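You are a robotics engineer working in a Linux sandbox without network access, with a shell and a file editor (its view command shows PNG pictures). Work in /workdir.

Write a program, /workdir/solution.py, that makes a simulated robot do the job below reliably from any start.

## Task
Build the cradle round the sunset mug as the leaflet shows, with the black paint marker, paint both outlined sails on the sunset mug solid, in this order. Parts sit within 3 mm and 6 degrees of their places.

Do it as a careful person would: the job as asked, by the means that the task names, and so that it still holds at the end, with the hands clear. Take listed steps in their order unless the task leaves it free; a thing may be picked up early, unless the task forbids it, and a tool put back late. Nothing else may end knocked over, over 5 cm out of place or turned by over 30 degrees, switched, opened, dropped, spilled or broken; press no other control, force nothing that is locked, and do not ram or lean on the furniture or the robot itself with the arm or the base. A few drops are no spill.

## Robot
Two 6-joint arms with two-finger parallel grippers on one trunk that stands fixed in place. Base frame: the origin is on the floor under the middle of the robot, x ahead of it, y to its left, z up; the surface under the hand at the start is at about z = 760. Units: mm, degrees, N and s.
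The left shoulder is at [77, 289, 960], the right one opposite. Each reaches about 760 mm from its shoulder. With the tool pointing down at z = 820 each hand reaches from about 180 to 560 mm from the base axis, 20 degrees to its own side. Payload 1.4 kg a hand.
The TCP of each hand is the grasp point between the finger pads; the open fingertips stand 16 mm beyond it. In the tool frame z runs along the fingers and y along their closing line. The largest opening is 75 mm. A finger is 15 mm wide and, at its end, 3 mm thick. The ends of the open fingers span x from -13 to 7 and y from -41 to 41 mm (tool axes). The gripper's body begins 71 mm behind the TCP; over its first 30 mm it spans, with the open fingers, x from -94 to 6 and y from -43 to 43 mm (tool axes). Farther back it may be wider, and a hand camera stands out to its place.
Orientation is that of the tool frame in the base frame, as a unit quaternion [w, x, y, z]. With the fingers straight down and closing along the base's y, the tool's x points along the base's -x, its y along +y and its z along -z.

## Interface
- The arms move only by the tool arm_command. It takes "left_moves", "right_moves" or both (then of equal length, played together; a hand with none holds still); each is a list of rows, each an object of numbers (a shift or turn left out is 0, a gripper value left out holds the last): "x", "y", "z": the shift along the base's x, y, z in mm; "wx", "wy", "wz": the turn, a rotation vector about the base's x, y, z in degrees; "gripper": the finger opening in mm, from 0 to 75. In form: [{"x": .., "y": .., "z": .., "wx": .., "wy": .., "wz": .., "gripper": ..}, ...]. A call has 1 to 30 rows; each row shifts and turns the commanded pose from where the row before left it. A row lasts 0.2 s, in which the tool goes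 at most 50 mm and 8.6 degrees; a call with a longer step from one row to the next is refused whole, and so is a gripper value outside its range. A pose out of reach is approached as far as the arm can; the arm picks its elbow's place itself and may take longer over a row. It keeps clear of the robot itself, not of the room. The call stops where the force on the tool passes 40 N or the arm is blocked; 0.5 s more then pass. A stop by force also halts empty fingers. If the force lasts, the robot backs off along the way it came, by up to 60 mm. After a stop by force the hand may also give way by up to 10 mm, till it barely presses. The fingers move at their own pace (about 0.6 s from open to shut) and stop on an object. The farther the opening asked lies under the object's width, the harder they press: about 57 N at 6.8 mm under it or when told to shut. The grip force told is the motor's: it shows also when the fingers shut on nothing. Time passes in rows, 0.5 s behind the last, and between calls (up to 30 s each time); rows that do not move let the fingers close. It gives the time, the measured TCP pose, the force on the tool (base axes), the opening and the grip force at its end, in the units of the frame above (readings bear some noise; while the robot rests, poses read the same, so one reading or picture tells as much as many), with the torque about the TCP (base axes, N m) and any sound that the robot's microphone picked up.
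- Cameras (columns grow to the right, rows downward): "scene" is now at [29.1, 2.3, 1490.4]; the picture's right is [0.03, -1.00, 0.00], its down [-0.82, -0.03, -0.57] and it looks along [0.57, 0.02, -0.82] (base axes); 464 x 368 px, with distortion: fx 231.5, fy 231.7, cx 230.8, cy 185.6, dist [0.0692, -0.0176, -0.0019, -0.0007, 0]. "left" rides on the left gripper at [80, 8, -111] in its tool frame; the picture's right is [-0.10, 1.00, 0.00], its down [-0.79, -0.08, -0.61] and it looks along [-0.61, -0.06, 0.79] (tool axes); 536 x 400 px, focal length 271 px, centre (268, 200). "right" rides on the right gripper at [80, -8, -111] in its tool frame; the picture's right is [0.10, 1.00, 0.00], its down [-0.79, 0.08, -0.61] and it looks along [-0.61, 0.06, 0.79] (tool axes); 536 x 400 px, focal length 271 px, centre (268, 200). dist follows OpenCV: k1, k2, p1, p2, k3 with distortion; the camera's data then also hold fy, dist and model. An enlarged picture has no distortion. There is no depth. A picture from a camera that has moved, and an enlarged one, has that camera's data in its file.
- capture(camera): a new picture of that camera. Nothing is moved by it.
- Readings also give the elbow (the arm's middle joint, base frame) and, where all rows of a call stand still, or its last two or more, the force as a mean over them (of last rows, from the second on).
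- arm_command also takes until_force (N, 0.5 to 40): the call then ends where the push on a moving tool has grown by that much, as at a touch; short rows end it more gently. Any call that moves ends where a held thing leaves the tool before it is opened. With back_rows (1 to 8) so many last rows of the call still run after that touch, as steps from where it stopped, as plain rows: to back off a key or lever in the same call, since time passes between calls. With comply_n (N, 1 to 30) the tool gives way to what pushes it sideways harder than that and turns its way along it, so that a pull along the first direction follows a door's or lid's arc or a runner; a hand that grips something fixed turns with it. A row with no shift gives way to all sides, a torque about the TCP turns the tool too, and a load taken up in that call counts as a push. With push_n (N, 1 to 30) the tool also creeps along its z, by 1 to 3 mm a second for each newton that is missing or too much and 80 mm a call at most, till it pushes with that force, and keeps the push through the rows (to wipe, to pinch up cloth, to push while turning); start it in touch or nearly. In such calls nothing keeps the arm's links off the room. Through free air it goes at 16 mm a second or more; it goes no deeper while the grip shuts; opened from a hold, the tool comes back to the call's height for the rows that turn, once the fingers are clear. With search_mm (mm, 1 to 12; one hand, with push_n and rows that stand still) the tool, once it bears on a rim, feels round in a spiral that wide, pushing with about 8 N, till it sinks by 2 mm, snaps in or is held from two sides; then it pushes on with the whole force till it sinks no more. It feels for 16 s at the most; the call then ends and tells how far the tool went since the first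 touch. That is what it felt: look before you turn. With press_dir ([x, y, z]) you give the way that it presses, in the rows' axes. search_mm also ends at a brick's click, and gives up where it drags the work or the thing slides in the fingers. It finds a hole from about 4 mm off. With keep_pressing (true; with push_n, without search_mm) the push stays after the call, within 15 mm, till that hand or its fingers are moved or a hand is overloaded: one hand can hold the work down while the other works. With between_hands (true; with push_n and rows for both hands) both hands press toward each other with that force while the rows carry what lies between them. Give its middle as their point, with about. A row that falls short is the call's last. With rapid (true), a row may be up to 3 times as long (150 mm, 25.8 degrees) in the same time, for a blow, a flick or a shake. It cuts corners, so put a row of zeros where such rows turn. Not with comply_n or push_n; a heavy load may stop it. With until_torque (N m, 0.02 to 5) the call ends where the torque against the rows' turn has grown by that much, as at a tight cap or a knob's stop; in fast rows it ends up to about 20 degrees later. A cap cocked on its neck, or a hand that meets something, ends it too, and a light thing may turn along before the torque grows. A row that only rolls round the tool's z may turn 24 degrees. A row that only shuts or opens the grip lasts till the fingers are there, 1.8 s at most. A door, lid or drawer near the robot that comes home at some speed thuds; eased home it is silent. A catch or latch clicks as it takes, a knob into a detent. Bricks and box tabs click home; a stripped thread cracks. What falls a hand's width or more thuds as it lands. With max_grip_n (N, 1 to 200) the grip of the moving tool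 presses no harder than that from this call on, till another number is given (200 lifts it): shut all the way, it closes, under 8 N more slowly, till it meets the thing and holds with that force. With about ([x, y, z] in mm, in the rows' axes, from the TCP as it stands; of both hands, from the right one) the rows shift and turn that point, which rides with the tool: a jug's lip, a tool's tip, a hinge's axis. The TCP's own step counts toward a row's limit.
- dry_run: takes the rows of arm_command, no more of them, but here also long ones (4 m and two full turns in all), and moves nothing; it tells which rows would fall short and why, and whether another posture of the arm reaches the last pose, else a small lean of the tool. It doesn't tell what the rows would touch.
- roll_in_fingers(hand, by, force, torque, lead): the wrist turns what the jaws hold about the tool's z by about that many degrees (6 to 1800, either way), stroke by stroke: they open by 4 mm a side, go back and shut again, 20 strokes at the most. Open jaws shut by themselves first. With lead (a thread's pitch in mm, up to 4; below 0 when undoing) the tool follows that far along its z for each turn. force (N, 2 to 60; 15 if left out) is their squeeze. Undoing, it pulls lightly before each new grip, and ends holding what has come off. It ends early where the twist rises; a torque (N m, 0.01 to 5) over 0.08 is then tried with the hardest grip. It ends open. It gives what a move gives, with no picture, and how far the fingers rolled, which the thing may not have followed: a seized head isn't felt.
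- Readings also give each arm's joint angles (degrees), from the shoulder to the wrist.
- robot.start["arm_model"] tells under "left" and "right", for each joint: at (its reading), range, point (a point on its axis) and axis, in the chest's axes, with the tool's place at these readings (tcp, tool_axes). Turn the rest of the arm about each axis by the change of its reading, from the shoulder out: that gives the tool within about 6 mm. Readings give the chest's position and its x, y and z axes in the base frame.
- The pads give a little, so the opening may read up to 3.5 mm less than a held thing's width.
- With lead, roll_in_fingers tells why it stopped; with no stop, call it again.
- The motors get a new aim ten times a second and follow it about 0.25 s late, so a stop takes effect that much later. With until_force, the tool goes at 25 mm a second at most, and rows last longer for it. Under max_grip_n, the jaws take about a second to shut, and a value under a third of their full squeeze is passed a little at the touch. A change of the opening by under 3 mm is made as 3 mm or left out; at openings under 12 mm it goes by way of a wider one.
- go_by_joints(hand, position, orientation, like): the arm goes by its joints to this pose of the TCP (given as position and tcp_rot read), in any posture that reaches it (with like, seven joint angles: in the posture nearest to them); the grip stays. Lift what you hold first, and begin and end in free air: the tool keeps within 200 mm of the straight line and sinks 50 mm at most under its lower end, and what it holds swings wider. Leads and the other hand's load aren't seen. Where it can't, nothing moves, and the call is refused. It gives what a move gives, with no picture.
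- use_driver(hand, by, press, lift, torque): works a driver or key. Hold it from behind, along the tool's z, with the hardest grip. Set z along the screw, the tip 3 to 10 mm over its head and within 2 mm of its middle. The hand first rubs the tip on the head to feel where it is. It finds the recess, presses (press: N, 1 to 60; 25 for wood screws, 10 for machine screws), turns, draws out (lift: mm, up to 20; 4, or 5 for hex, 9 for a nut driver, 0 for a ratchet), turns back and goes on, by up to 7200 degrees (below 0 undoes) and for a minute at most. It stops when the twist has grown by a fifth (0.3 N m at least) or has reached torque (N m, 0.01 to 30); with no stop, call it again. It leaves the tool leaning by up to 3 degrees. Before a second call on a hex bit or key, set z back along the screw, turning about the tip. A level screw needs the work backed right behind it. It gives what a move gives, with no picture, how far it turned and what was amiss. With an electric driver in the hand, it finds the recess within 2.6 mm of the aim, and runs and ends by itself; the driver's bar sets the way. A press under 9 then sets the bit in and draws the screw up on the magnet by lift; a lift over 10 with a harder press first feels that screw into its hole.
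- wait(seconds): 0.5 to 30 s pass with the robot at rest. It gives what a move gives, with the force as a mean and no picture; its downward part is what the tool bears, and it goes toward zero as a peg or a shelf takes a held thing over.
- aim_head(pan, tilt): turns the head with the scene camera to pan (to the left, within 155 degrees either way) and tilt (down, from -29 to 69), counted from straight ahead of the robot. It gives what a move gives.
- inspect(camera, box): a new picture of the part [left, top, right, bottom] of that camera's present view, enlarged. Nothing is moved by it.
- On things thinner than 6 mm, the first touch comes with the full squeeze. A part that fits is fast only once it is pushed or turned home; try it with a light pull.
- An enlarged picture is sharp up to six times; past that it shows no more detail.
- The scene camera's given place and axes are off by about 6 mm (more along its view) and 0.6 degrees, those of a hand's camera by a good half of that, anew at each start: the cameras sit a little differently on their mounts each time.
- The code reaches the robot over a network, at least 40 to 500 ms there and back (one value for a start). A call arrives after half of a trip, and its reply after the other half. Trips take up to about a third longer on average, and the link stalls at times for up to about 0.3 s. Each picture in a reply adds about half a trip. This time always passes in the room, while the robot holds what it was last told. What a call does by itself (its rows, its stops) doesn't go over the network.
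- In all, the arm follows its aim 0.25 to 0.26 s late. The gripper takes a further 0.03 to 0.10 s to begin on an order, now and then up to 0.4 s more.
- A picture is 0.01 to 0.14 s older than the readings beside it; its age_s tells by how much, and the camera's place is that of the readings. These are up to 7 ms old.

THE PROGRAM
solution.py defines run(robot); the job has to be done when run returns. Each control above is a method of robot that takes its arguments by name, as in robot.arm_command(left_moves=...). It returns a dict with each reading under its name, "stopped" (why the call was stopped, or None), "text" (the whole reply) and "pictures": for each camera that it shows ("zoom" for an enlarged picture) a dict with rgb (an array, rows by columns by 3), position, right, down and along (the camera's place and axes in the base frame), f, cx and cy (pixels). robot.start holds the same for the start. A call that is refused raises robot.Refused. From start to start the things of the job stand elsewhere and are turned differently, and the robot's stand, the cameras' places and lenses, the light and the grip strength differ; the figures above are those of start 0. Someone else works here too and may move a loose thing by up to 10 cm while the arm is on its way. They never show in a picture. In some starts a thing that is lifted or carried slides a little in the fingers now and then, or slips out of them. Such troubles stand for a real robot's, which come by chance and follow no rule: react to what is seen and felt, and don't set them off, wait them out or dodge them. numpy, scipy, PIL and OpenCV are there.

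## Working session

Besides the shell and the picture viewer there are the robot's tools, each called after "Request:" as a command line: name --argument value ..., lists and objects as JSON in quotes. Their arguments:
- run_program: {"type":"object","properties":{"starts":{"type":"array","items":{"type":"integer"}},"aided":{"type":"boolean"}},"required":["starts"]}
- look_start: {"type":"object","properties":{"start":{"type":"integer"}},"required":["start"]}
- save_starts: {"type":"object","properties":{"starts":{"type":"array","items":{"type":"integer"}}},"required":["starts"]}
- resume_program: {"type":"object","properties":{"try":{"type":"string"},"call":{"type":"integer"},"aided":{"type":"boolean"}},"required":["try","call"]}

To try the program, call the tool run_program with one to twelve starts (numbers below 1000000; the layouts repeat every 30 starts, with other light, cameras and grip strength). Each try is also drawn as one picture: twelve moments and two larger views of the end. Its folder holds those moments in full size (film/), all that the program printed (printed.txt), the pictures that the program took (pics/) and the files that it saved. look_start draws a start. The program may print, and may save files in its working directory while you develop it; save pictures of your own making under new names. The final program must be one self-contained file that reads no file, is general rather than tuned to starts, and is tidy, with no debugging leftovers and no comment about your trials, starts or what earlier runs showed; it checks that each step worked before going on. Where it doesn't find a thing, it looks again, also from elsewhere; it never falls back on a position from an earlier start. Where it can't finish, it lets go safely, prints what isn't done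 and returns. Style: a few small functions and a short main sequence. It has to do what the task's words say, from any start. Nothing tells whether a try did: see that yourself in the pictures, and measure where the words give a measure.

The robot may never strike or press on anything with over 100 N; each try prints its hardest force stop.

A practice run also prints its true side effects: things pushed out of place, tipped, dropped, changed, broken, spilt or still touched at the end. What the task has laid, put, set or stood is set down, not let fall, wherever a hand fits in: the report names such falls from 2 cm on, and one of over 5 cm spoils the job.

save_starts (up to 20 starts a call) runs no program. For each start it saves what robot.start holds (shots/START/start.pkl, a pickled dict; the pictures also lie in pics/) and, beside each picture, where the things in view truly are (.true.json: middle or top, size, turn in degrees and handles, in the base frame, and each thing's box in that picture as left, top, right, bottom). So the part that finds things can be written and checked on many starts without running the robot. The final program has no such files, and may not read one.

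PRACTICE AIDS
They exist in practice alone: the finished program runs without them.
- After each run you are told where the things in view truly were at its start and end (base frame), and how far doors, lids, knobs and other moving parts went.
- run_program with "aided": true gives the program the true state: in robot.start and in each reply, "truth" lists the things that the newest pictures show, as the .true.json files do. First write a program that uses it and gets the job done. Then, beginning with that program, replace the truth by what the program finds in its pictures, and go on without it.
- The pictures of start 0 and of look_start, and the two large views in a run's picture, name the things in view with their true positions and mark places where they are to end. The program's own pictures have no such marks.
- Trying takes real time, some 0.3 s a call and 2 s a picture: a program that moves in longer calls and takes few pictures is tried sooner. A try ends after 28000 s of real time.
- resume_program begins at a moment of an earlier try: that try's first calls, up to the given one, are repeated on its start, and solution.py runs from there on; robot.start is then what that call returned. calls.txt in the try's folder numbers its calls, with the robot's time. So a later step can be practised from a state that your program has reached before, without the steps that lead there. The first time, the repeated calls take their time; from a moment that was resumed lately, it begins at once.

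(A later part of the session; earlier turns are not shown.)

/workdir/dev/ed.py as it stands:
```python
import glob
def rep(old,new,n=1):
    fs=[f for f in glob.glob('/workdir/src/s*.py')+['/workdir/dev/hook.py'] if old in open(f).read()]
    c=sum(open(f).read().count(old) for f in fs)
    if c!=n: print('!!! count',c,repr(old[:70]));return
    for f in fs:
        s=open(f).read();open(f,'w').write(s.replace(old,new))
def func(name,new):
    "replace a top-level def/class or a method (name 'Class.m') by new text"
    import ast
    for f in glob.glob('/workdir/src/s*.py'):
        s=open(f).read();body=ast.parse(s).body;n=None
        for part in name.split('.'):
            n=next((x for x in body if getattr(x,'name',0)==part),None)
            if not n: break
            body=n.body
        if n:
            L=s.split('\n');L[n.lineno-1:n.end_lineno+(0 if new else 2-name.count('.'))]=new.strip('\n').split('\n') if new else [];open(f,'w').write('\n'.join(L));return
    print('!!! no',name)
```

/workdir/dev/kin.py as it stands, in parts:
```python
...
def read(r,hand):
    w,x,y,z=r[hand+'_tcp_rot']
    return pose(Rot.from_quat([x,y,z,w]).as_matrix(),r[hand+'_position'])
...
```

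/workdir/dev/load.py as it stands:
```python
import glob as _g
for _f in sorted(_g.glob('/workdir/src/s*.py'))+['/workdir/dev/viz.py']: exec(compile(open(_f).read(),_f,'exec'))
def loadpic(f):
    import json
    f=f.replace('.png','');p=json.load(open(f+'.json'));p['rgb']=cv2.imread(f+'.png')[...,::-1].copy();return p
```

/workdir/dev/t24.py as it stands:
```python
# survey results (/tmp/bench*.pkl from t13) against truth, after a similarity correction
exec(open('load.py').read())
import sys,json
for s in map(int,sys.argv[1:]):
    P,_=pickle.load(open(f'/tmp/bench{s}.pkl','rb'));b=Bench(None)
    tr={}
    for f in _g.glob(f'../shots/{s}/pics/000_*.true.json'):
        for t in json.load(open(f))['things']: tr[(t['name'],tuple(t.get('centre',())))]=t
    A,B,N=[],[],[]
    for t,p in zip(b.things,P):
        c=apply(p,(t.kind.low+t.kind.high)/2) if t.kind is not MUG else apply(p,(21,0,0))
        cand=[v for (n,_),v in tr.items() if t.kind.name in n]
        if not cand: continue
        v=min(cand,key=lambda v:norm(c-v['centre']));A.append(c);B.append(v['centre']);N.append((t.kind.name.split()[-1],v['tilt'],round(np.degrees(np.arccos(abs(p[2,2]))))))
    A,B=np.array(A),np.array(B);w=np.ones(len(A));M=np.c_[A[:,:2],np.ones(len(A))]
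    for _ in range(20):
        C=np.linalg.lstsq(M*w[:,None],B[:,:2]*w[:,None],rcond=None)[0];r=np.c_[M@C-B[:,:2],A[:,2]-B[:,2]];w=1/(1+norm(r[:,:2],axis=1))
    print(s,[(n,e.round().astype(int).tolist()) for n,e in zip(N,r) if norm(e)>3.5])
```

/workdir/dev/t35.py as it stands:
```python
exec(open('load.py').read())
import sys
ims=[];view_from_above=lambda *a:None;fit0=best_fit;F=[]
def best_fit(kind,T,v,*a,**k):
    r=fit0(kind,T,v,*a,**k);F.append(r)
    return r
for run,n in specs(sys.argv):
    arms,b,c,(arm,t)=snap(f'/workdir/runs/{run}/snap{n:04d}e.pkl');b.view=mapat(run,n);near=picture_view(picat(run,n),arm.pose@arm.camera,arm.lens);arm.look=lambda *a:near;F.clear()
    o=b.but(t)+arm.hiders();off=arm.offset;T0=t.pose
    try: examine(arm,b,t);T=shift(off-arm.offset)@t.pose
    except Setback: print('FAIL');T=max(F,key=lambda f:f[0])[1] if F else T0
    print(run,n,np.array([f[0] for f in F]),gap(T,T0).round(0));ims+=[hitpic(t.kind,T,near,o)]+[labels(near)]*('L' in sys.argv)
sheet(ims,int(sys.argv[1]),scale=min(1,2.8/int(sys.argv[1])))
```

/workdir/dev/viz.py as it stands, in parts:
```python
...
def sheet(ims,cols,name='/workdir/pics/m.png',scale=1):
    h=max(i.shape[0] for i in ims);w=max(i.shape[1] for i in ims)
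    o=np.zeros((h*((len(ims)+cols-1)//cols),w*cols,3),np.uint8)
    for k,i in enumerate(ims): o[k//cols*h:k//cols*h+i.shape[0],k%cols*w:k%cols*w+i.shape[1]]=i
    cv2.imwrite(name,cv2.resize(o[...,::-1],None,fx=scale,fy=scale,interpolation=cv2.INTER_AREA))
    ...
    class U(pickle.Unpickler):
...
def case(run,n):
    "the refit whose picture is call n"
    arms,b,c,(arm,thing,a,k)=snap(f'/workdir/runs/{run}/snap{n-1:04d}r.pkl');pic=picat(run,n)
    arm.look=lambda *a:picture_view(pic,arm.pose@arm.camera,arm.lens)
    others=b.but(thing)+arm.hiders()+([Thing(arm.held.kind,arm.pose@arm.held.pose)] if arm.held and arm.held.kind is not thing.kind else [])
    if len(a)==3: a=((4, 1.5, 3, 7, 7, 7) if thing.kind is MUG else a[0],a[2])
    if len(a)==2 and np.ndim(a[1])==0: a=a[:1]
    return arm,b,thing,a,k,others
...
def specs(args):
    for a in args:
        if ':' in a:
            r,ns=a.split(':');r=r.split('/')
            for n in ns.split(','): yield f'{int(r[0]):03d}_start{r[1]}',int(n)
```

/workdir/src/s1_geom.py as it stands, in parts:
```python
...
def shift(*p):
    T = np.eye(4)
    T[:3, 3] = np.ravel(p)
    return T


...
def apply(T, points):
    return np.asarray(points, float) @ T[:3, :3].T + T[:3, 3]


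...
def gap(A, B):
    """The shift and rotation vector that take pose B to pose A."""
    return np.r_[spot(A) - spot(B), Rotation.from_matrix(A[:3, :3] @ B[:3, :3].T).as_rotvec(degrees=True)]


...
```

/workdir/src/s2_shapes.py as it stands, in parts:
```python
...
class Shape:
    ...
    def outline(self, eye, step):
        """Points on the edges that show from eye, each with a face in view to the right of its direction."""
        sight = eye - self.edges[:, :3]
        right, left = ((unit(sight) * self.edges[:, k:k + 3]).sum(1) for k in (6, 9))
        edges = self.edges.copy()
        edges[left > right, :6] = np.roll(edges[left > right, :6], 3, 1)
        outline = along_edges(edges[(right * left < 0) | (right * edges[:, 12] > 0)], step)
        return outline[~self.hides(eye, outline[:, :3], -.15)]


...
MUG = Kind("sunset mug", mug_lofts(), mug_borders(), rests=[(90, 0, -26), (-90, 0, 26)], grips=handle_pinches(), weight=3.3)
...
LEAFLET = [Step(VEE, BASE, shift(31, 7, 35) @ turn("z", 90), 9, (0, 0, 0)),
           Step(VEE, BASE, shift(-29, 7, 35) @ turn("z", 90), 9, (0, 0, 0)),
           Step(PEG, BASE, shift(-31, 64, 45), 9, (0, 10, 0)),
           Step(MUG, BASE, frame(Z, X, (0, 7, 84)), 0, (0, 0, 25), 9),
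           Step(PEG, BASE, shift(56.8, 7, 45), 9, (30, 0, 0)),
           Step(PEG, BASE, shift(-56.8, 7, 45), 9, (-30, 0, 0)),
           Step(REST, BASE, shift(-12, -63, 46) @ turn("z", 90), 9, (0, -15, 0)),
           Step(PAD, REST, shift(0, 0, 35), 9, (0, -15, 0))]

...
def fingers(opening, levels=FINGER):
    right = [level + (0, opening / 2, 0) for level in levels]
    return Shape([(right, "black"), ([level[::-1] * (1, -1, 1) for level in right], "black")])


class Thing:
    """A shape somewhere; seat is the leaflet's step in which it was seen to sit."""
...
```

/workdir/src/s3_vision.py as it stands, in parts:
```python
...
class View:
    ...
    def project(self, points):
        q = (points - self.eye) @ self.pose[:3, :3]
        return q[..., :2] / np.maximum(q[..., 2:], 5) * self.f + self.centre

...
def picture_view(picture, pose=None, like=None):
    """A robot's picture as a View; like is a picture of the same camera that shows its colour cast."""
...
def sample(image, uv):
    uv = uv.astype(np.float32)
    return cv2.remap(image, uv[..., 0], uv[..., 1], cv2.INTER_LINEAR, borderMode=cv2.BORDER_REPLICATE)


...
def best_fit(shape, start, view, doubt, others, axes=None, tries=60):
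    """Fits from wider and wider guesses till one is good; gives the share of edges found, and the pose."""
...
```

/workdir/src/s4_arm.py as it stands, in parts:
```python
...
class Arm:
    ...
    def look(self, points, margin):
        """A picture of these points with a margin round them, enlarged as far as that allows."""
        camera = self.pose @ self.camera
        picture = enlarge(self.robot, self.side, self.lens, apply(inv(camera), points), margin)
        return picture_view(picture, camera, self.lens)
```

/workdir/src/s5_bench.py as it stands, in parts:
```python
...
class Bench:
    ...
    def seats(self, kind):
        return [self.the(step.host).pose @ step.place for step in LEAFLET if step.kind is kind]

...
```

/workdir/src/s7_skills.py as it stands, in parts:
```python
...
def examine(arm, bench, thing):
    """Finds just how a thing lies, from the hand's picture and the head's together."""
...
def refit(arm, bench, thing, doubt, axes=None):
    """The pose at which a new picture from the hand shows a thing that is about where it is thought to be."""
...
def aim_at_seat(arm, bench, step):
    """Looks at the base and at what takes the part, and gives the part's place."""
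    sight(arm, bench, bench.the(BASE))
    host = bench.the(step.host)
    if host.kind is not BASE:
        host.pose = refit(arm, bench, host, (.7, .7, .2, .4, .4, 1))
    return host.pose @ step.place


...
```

View /workdir/pics/m.png

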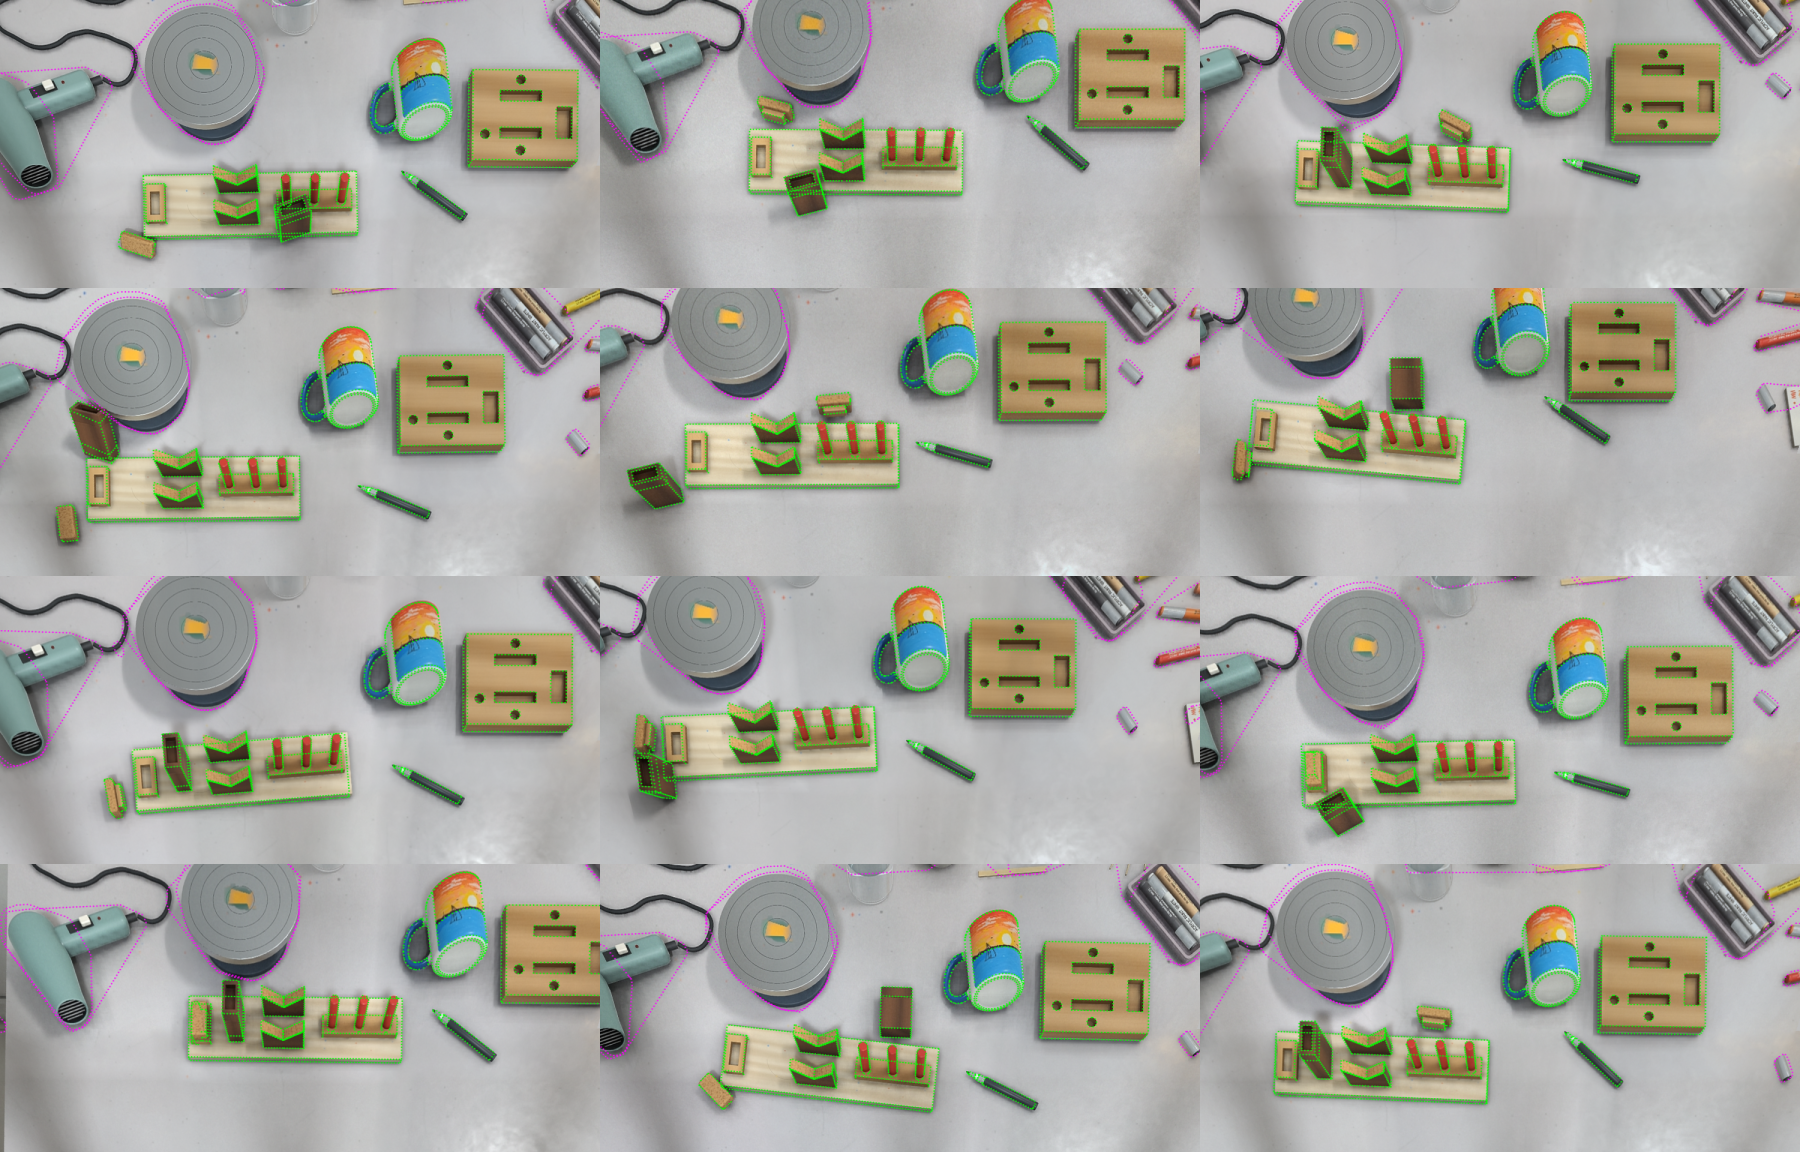

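```bash
cd /workdir/dev && python3 t24.py 0 1 2 3 4 5 6 7 9 20 23 29 | cut -c1-160
```

```text
0 [(('marker', 90, 90), [1, 5, 0])]
1 [(('base', 0, 0), [3, -4, -2]), (('marker', 90, 90), [2, 3, 0])]
2 [(('base', 0, 0), [3, -4, -2])]/workdir/dev/t24.py:14: RuntimeWarning: invalid value encountered in arccos
  v=min(cand,key=lambda v:norm(c-v['centre']));A.append(c);B.append(v['centre']);N.append((t.kind.name.split()[-1],v['tilt'],round(np.degrees(np.arccos(abs(p[2,2]))))))
Traceback (most recent call last):
  File "/workdir/dev/t24.py", line 14, in <module>
    v=min(cand,key=lambda v:norm(c-v['centre']));A.append(c);B.append(v['centre']);N.append((t.kind.name.split()[-1],v['tilt'],round(np.degrees(np.arccos(abs(p[2,2]))))))
                                                                                                                               ~~~~~^^^^^^^^^^^^^^^^^^^^^^^^^^^^^^^^^^^^
ValueError: cannot convert float NaN to integer
```

```bash
cd /workdir/dev && python3 - <<'E'
from ed import *
rep('''(right * left < 0) | (right * edges[:, 12] > 0)], step)''','''(right * left < 0) | (np.maximum(right, left) * edges[:, 12] > .2)], step)''')
E
sed -i 's/np.arccos(abs(p\[2,2\]))/np.arccos(min(1,abs(p[2,2])))/' t24.py
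python3 t35.py 3 30/5:579 30/7:566,590,624,656,683 2>&1 | tail -12; ./c 030_start7 624 712 "refit pad|grasped|insert|PICK|exam" 130
```

```text
030_start5 579 [0.87 0.79 0.3  0.34 0.37 0.32 0.4  0.51] [ 2.  9. -3. -1.  1. -0.]
030_start7 566 [0.83 0.84 0.43 0.45 0.29 0.46 0.59 0.53] [-5.  8. -8.  1.  3. -1.]
030_start7 590 [0.88 0.35 0.46 0.88 0.45 0.43 0.28 0.4 ] [-1.  7.  3.  1. -0.  0.]
030_start7 624 [0.78 0.74 0.48 0.61 0.44 0.41 0.33 0.6 ] [-4.  8. -8.  3.  1.  1.]
030_start7 656 [0.61 0.82 0.57 0.57 0.48 0.59 0.67 0.46] [ -1.   7.  -5. -42.   0.  -1.]
030_start7 683 [0.7  0.55 0.58 0.78 0.93 0.67 0.56 0.87] [0. 8. 4. 6. 3. 0.]
624 examined pad [-0.4 -0.3 0.8 2.2 -2.7 -1.3] off [-5.5 -0.9 6.2] zero [-0.1 0.1 0.2 -0.6 -0.1 0.1]
624 PICK pad left 8.90 w 54 gc 0.0 False [504.2 416.1 773.9] tilt 7.84 at [-5 0 6]
627 refit pad 0.83 383 [-0.4 -0.9 0.6 -0.3 2.3 1.5]
632 grasped 53.20 [-1.8 0 1.5 -0 0.5 -0.1]
634 refit pad 0.93 289 [-0 1.3 -1 -4.1 0.5 -0.5]
639 refit pad 0.71 291 [-0 0.1 -0 0.5 0.1 -0.2]
656 examined pad [1 3.5 0.1 -42.6 1 -1.3] off [-6.2 3 3.7] zero [-0.1 0.1 0.2 -0.6 -0.1 0.1]
656 PICK pad left 7.56 w 54 gc 0.0 False [309.7 8.9 773.2] tilt 7.74 at [-3 0 9]
659 refit pad 0.76 337 [-1.3 1.3 1.9 -1.1 -1.1 0.8]
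661 grasped 53.20 [0.4 0 0 0.3 0 0.1]
663 refit pad 0.90 248 [0.2 -5.5 -8.5 -6.1 0 -0.3]
665 refit pad 0.87 240 [0.8 -2.1 -1 -2.7 -0.1 0.3]
683 examined pad [-0.7 0.5 1.4 5.9 2.7 0.5] off [-16.9 -0.4 -1.4] zero [-0.5 -0.1 -0.2 -2.1 0.2 1.1]
683 PICK pad right 3.65 w 54 gc 0.0 True [304.8 19.8 772.4] tilt 6.49 at [0 0 10]
686 refit pad 0.99 314 [-0.8 -0.6 -1.6 -0.1 -3.4 -2.2]
688 grasped 53.20 [-0.9 2.1 0.5 -0 -0 0.1]
690 refit pad 0.99 255 [-0.3 1.4 -0.5 2.3 0.4 -0.2]
695 refit pad 0.88 256 [-0.1 -0 0.1 0 -0.1 -0.1]
699 refit pad 0.98 202 [0.2 0 -0.2 0.2 -0.3 0.2]
699 insert 0 off [0.1 1.9 10.1 0.8 -1 0.3] trim [-0.4 -1.7 0 0 0 -0 ]
703 refit pad 0.98 197 [-0 -0 0 -0.1 0.6 -0.1]
703 insert 1 off [0.2 0.3 3.2 -0.3 0.5 0.6] trim [-0.5 -1.7 0 0 0 -0.2]
711 refit pad 0.98 195 [-0.3 -1.3 3.6 -0.3 1 -0.1]
```

View /workdir/pics/m.png

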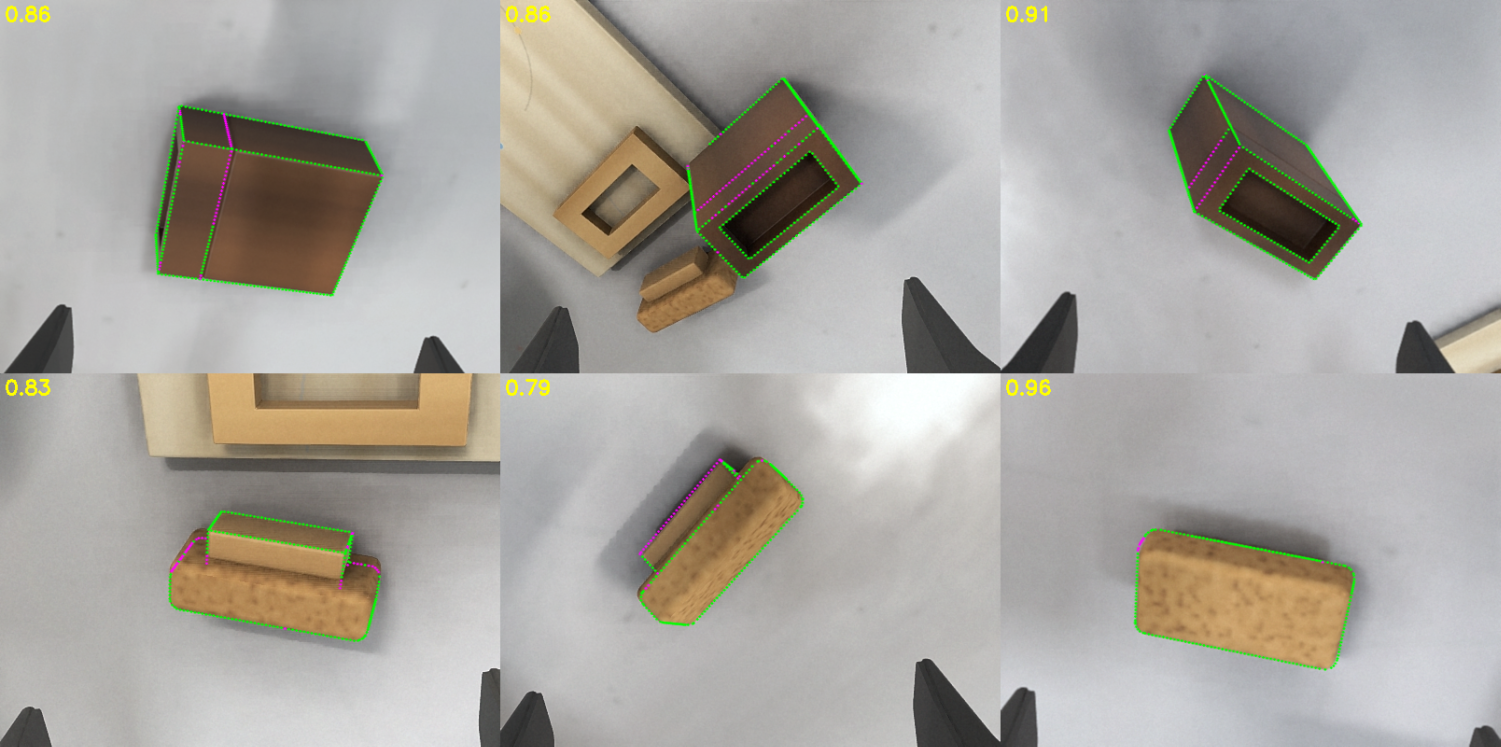

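```bash
cd /workdir/dev && python3 - <<'E'
from ed import *
rep('shift(0, 0, 35), 9, (0, -15, 0))]','shift(0, 0, 36), 9, (0, -15, 0))]')
rep('''        host.pose = refit(arm, bench, host, (.7, .7, .2, .4, .4, 1))''','''        host.pose = bench.seats(host.kind)[0]
        host.pose = refit(arm, bench, host, (.8, .8, .2, .6, .6, 1))''')
E
ls ../runs/030_start7/snap07??.pkl; cat t20.py | head -30; cat e_paint.py | head -80
```

```text
../runs/030_start7/snap0713.pkl
exec(open('load.py').read())
out,B,lens=pickle.load(open('../runs/025_start1/mug.pkl','rb'));ims=[];D=[]
for pose,cam,pics in out:
    parts=[Thing(s.kind,B@s.place) for s in LEAFLET[:4]];hid=[Thing(fingers(75),pose)];parts[3].pose=parts[3].pose@shift(0,0,-3.5)
    v=picture_view(pics[0],cam,lens);R=[]
    for d in np.vstack([np.zeros(3),ring(5,0,6)])+(3,4,-2):
        ps=[Thing(p.kind,shift(d)@p.pose) for p in parts]
        P,h=fit(BASE,shift(d)@B,v,5,(3,3,3,1,1,1),ps+hid);ps=[Thing(p.kind,P@inv(B)@p.pose) for p in parts];P,h=fit(BASE,P,v,2,(3,3,3,1,1,1),ps+hid);R.append((h.mean(),P))
    h,P=max(R,key=lambda r:r[0]);print(gap(P,B),h.round(2));D.append((B@inv(P)@cam,B@inv(P)@pose))
pickle.dump(D,open('/tmp/mugD.pkl','wb'))
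up=lambda d:pose(p=(0,0,d))
def run(robot):
    x=Z(robot);h='right';a=x.a[h]
    x.go(h,tool((300,-350,880),0,0));x.tips(h)
    x.look(h,(575,-355,780),260,15,25)
    x.cal(h,mkbase(),pose(p=(575,-355,760)))
    G=tool((454,-217,776),54)
    x.to(h,up(40)@G,2,grip=30);x.cap(h)
    x.to(h,G,1,mm=8,free=False,push=(0,0,-1,0,0,0));x.grip(h,0);a.take(x.r);x.cap(h)
    x.to(h,up(30)@G)
    G=tool((420,-250,776),-96)
    x.to(h,up(30)@G);x.to(h,G,mm=8,free=False);x.grip(h,30);a.take(x.r);x.to(h,up(50)@G)
    t=x.truth('black paint marker')
    d=np.radians(t['yaw']-90);d=np.array([np.cos(d),np.sin(d),0])
    G=tool(np.array(t['centre'])+15*d-(0,0,6),t['yaw']+90,-28)@pose(p=(5.5,0,-16))
    x.to(h,up(30)@G,2);x.cap(h)
    x.to(h,G,1,mm=8,free=False,push=(0,0,-1,0,0,0));x.grip(h,0);a.take(x.r);x.cap(h)
    tip=apply(inv(x.true(h)),np.array(t['centre'])+62*d);print('tip',tip)
    x.to(h,up(140)@G)
    def at(p): return tool(p,14,40)@pose(p=-tip)
    def shot(): x.cap(h);x.zoom(h,apply(read(x.r,h),tip),32)
    c=np.array((590,-165,792))-21*Rm[:,0]+(0,0,41);ax=np.array([np.cos(.24),np.sin(.24),0]);lat=np.cross((0,0,1),ax)
    x.to(h,at(c+(0,0,40)));x.to(h,at(c+(0,0,12)),2);shot()
    for k,(dz,f) in enumerate(((0,0),(-3,0),(-3,1.5))):
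        p=c+ax*(-22)+lat*(k-1)*5
        x.to(h,at(p+(0,0,12)),1)
        x.to(h,at(p+(0,0,dz)),1,mm=3,free=False,push=(0,0,-f,0,0,0));shot()
        x.to(h,at(p+25*ax+(0,0,dz)),1,mm=2,free=False,push=(0,0,-f,0,0,0));shot()
        x.to(h,at(p+25*ax+(0,0,15)),1,mm=5,free=False);shot()
    x.truth('sunset mug')
    x.save()
```

```bash
cd /workdir/dev && python3 t20.py >/dev/null; cat > t36.py <<'E'
exec(open('load.py').read())
out,B,lens=pickle.load(open('../runs/025_start1/mug.pkl','rb'));D=pickle.load(open('/tmp/mugD.pkl','rb'));ims=[];U=[]
S=12;u,w=np.meshgrid(np.arange(-32,16,1/S),np.arange(-16,16,1/S))
def on(u,w): return np.stack([41*np.sin(w/41),41*np.cos(w/41),u],-1)
for (pose,_,pics),(cam,tool) in zip(out,D):
    v=picture_view(pics[1],cam,lens);M=B@LEAFLET[3].place@shift(0,0,-3.5)
    h,M=best_fit(MUG,M,v,(2,2,1,2,2,2),[Thing(fingers(75),tool)]);z=picture_view(pics[2],cam,lens)
    im=sample(z.image,z.project(apply(M,on(u,w))));U.append(im);ims.append((im*170).clip(0,255).astype(np.uint8))
    print(round(h,2),gap(M,B@LEAFLET[3].place).round(1),apply(inv(M),z.eye).round(),round(norm(z.eye-apply(M,41*Y))/z.f,3))
pickle.dump(U,open('/tmp/U.pkl','wb'));sheet(ims,4,scale=.75)
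E
python3 t36.py
```

```text
0.82 [ 0.  -5.6  0.5  0.8  0.9  0. ] [ 89. 217. -11.] 0.13
0.63 [ 0.  -4.6 -0.2  0.3  3.2 -0.2] [202. 149. -16.] 0.127
0.71 [-0.7 -5.3  0.5  0.5  0.7 -0.2] [221.  68. -19.] 0.128
0.77 [-1.2 -6.   0.4  1.   0.7  0.1] [ 43. 217.  91.] 0.126
0.76 [-0.3 -4.9  1.2 -0.2  0.7 -0.1] [ 12. 218. -98.] 0.123
0.83 [-0.  -4.   0.8  0.2  1.3 -0.4] [ 90. 125. 194.] 0.127
0.87 [-0.4 -6.1  0.9 -0.2  0.7 -0.2] [  50.  128. -204.] 0.124
0.82 [ 0.2 -5.3  1.   0.8  1.2  0. ] [ 97. 229. -29.] 0.128
0.81 [-0.3 -5.4  0.2  0.7  0.8 -0.1] [ 83. 234.  18.] 0.128
0.78 [-1.5 -4.2  1.6  0.8  1.6 -0.4] [163. 130. 124.] 0.128
0.83 [-0.7 -5.7  1.5 -0.5  1.2 -0.4] [ 134.  133. -152.] 0.127
0.78 [-0.5 -5.5  0.3  0.8  0.7 -0.2] [ 57. 183. -11.] 0.127
```

View /workdir/pics/m.png

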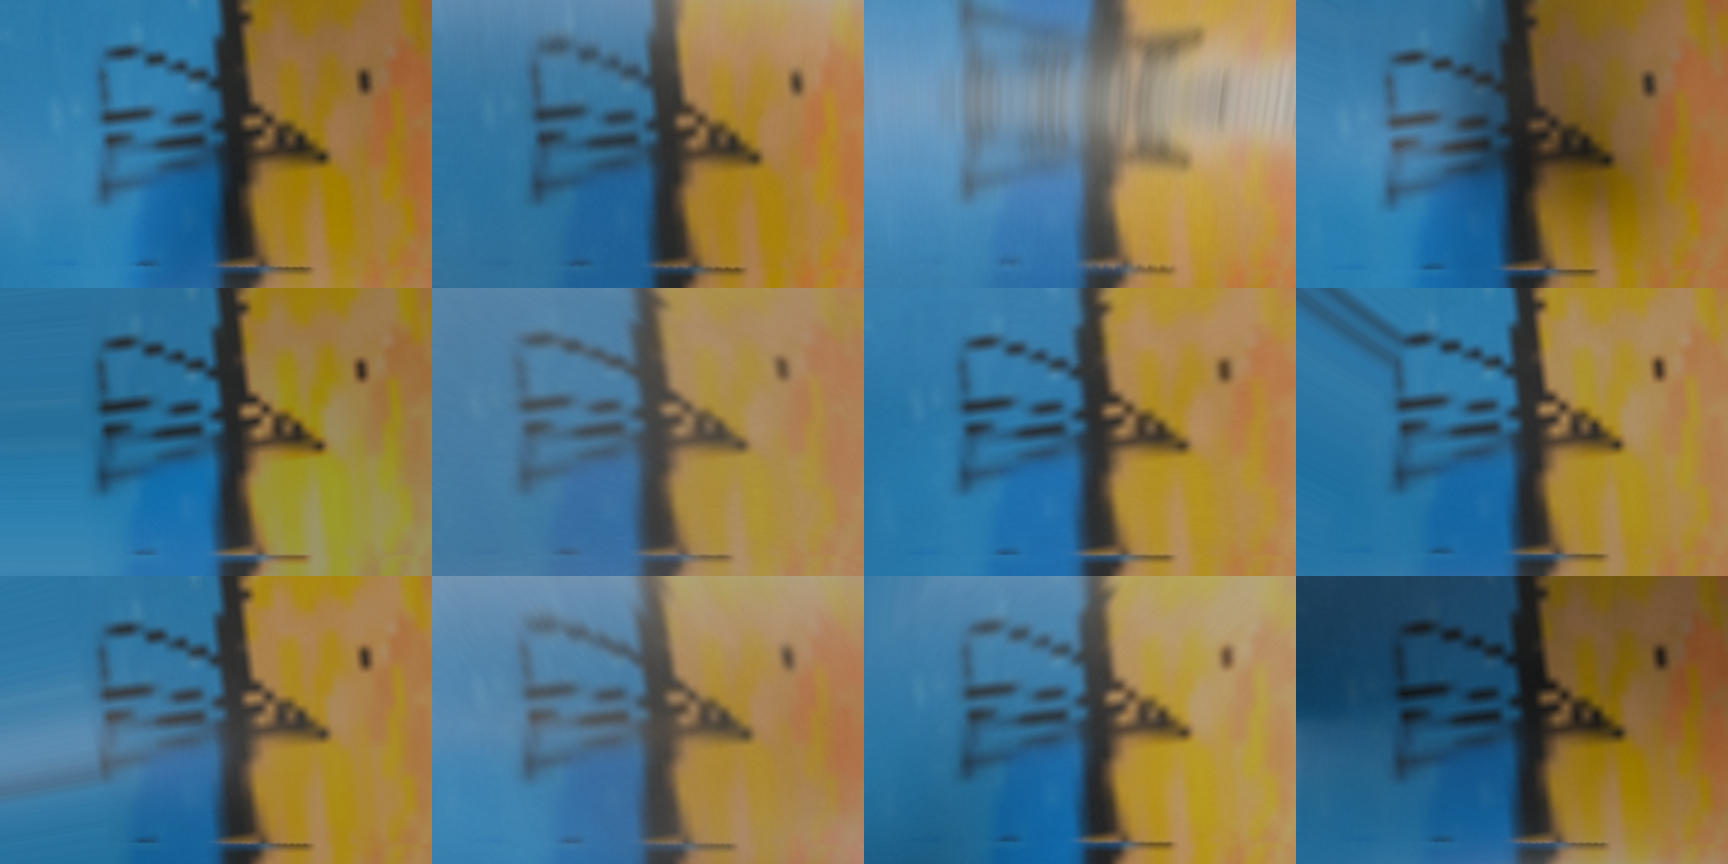

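```bash
cd /workdir/dev && cat > t37.py <<'E'
exec(open('load.py').read())
U=pickle.load(open('/tmp/U.pkl','rb'));S=12;A=[];offs=[]
t=U[0][50:290,110:450,1]
for k in (0,3,4,6,8,9,10,11):
    _,_,_,at=cv2.minMaxLoc(cv2.matchTemplate(U[k][...,1],t,cv2.TM_CCOEFF_NORMED));d=np.array(at)-(110,50);offs.append(d);A.append(np.roll(U[k],(-d[1],-d[0]),(0,1)))
m=np.mean(offs,0).round().astype(int);print(np.array(offs).T/S)
M=np.roll(np.median(A,0),(m[1],m[0]),(0,1));pickle.dump(M,open('/tmp/M.pkl','wb'))
im=cv2.resize((M*190).clip(0,255).astype(np.uint8)[2*S:26*S,8*S:42*S],None,fx=3,fy=3,interpolation=cv2.INTER_CUBIC)
for x in range(-24,10,2): cv2.line(im,((x+24)*36,0),((x+24)*36,2000),(255,255,255),1);cv2.putText(im,str(x),((x+24)*36+2,14),0,.5,(255,255,255))
for y in range(-14,10,2): cv2.line(im,(0,(y+14)*36),(2000,(y+14)*36),(255,255,255),1);cv2.putText(im,str(y),(2,(y+14)*36-2),0,.5,(255,255,255))
S=9;u,w=np.meshgrid(np.arange(-24,10,1/S),np.arange(-14,10,1/S))
def on(u,w): return np.stack([41*np.sin(w/41),41*np.cos(w/41),u],-1)
row=[]
for run,n in specs(['30/0:269','30/2:378','30/5:369','30/7:385']):
    arm,b,t,a,k,o=case(run,n);v=arm.look();T=refit(arm,b,t,*a,**k)
    row.append((sample(v.image,v.project(apply(T,on(u,w))))*170).clip(0,255).astype(np.uint8))
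cv2.imwrite('/workdir/pics/m.png',np.vstack([im,np.hstack(row)])[...,::-1])
E
python3 t37.py
```

```text
[[ 0.   -1.08 -0.33 -0.5   0.   -1.   -0.25 -0.08]
 [ 0.    0.5   0.17  0.08  0.08  0.   -0.08 -0.08]]
```

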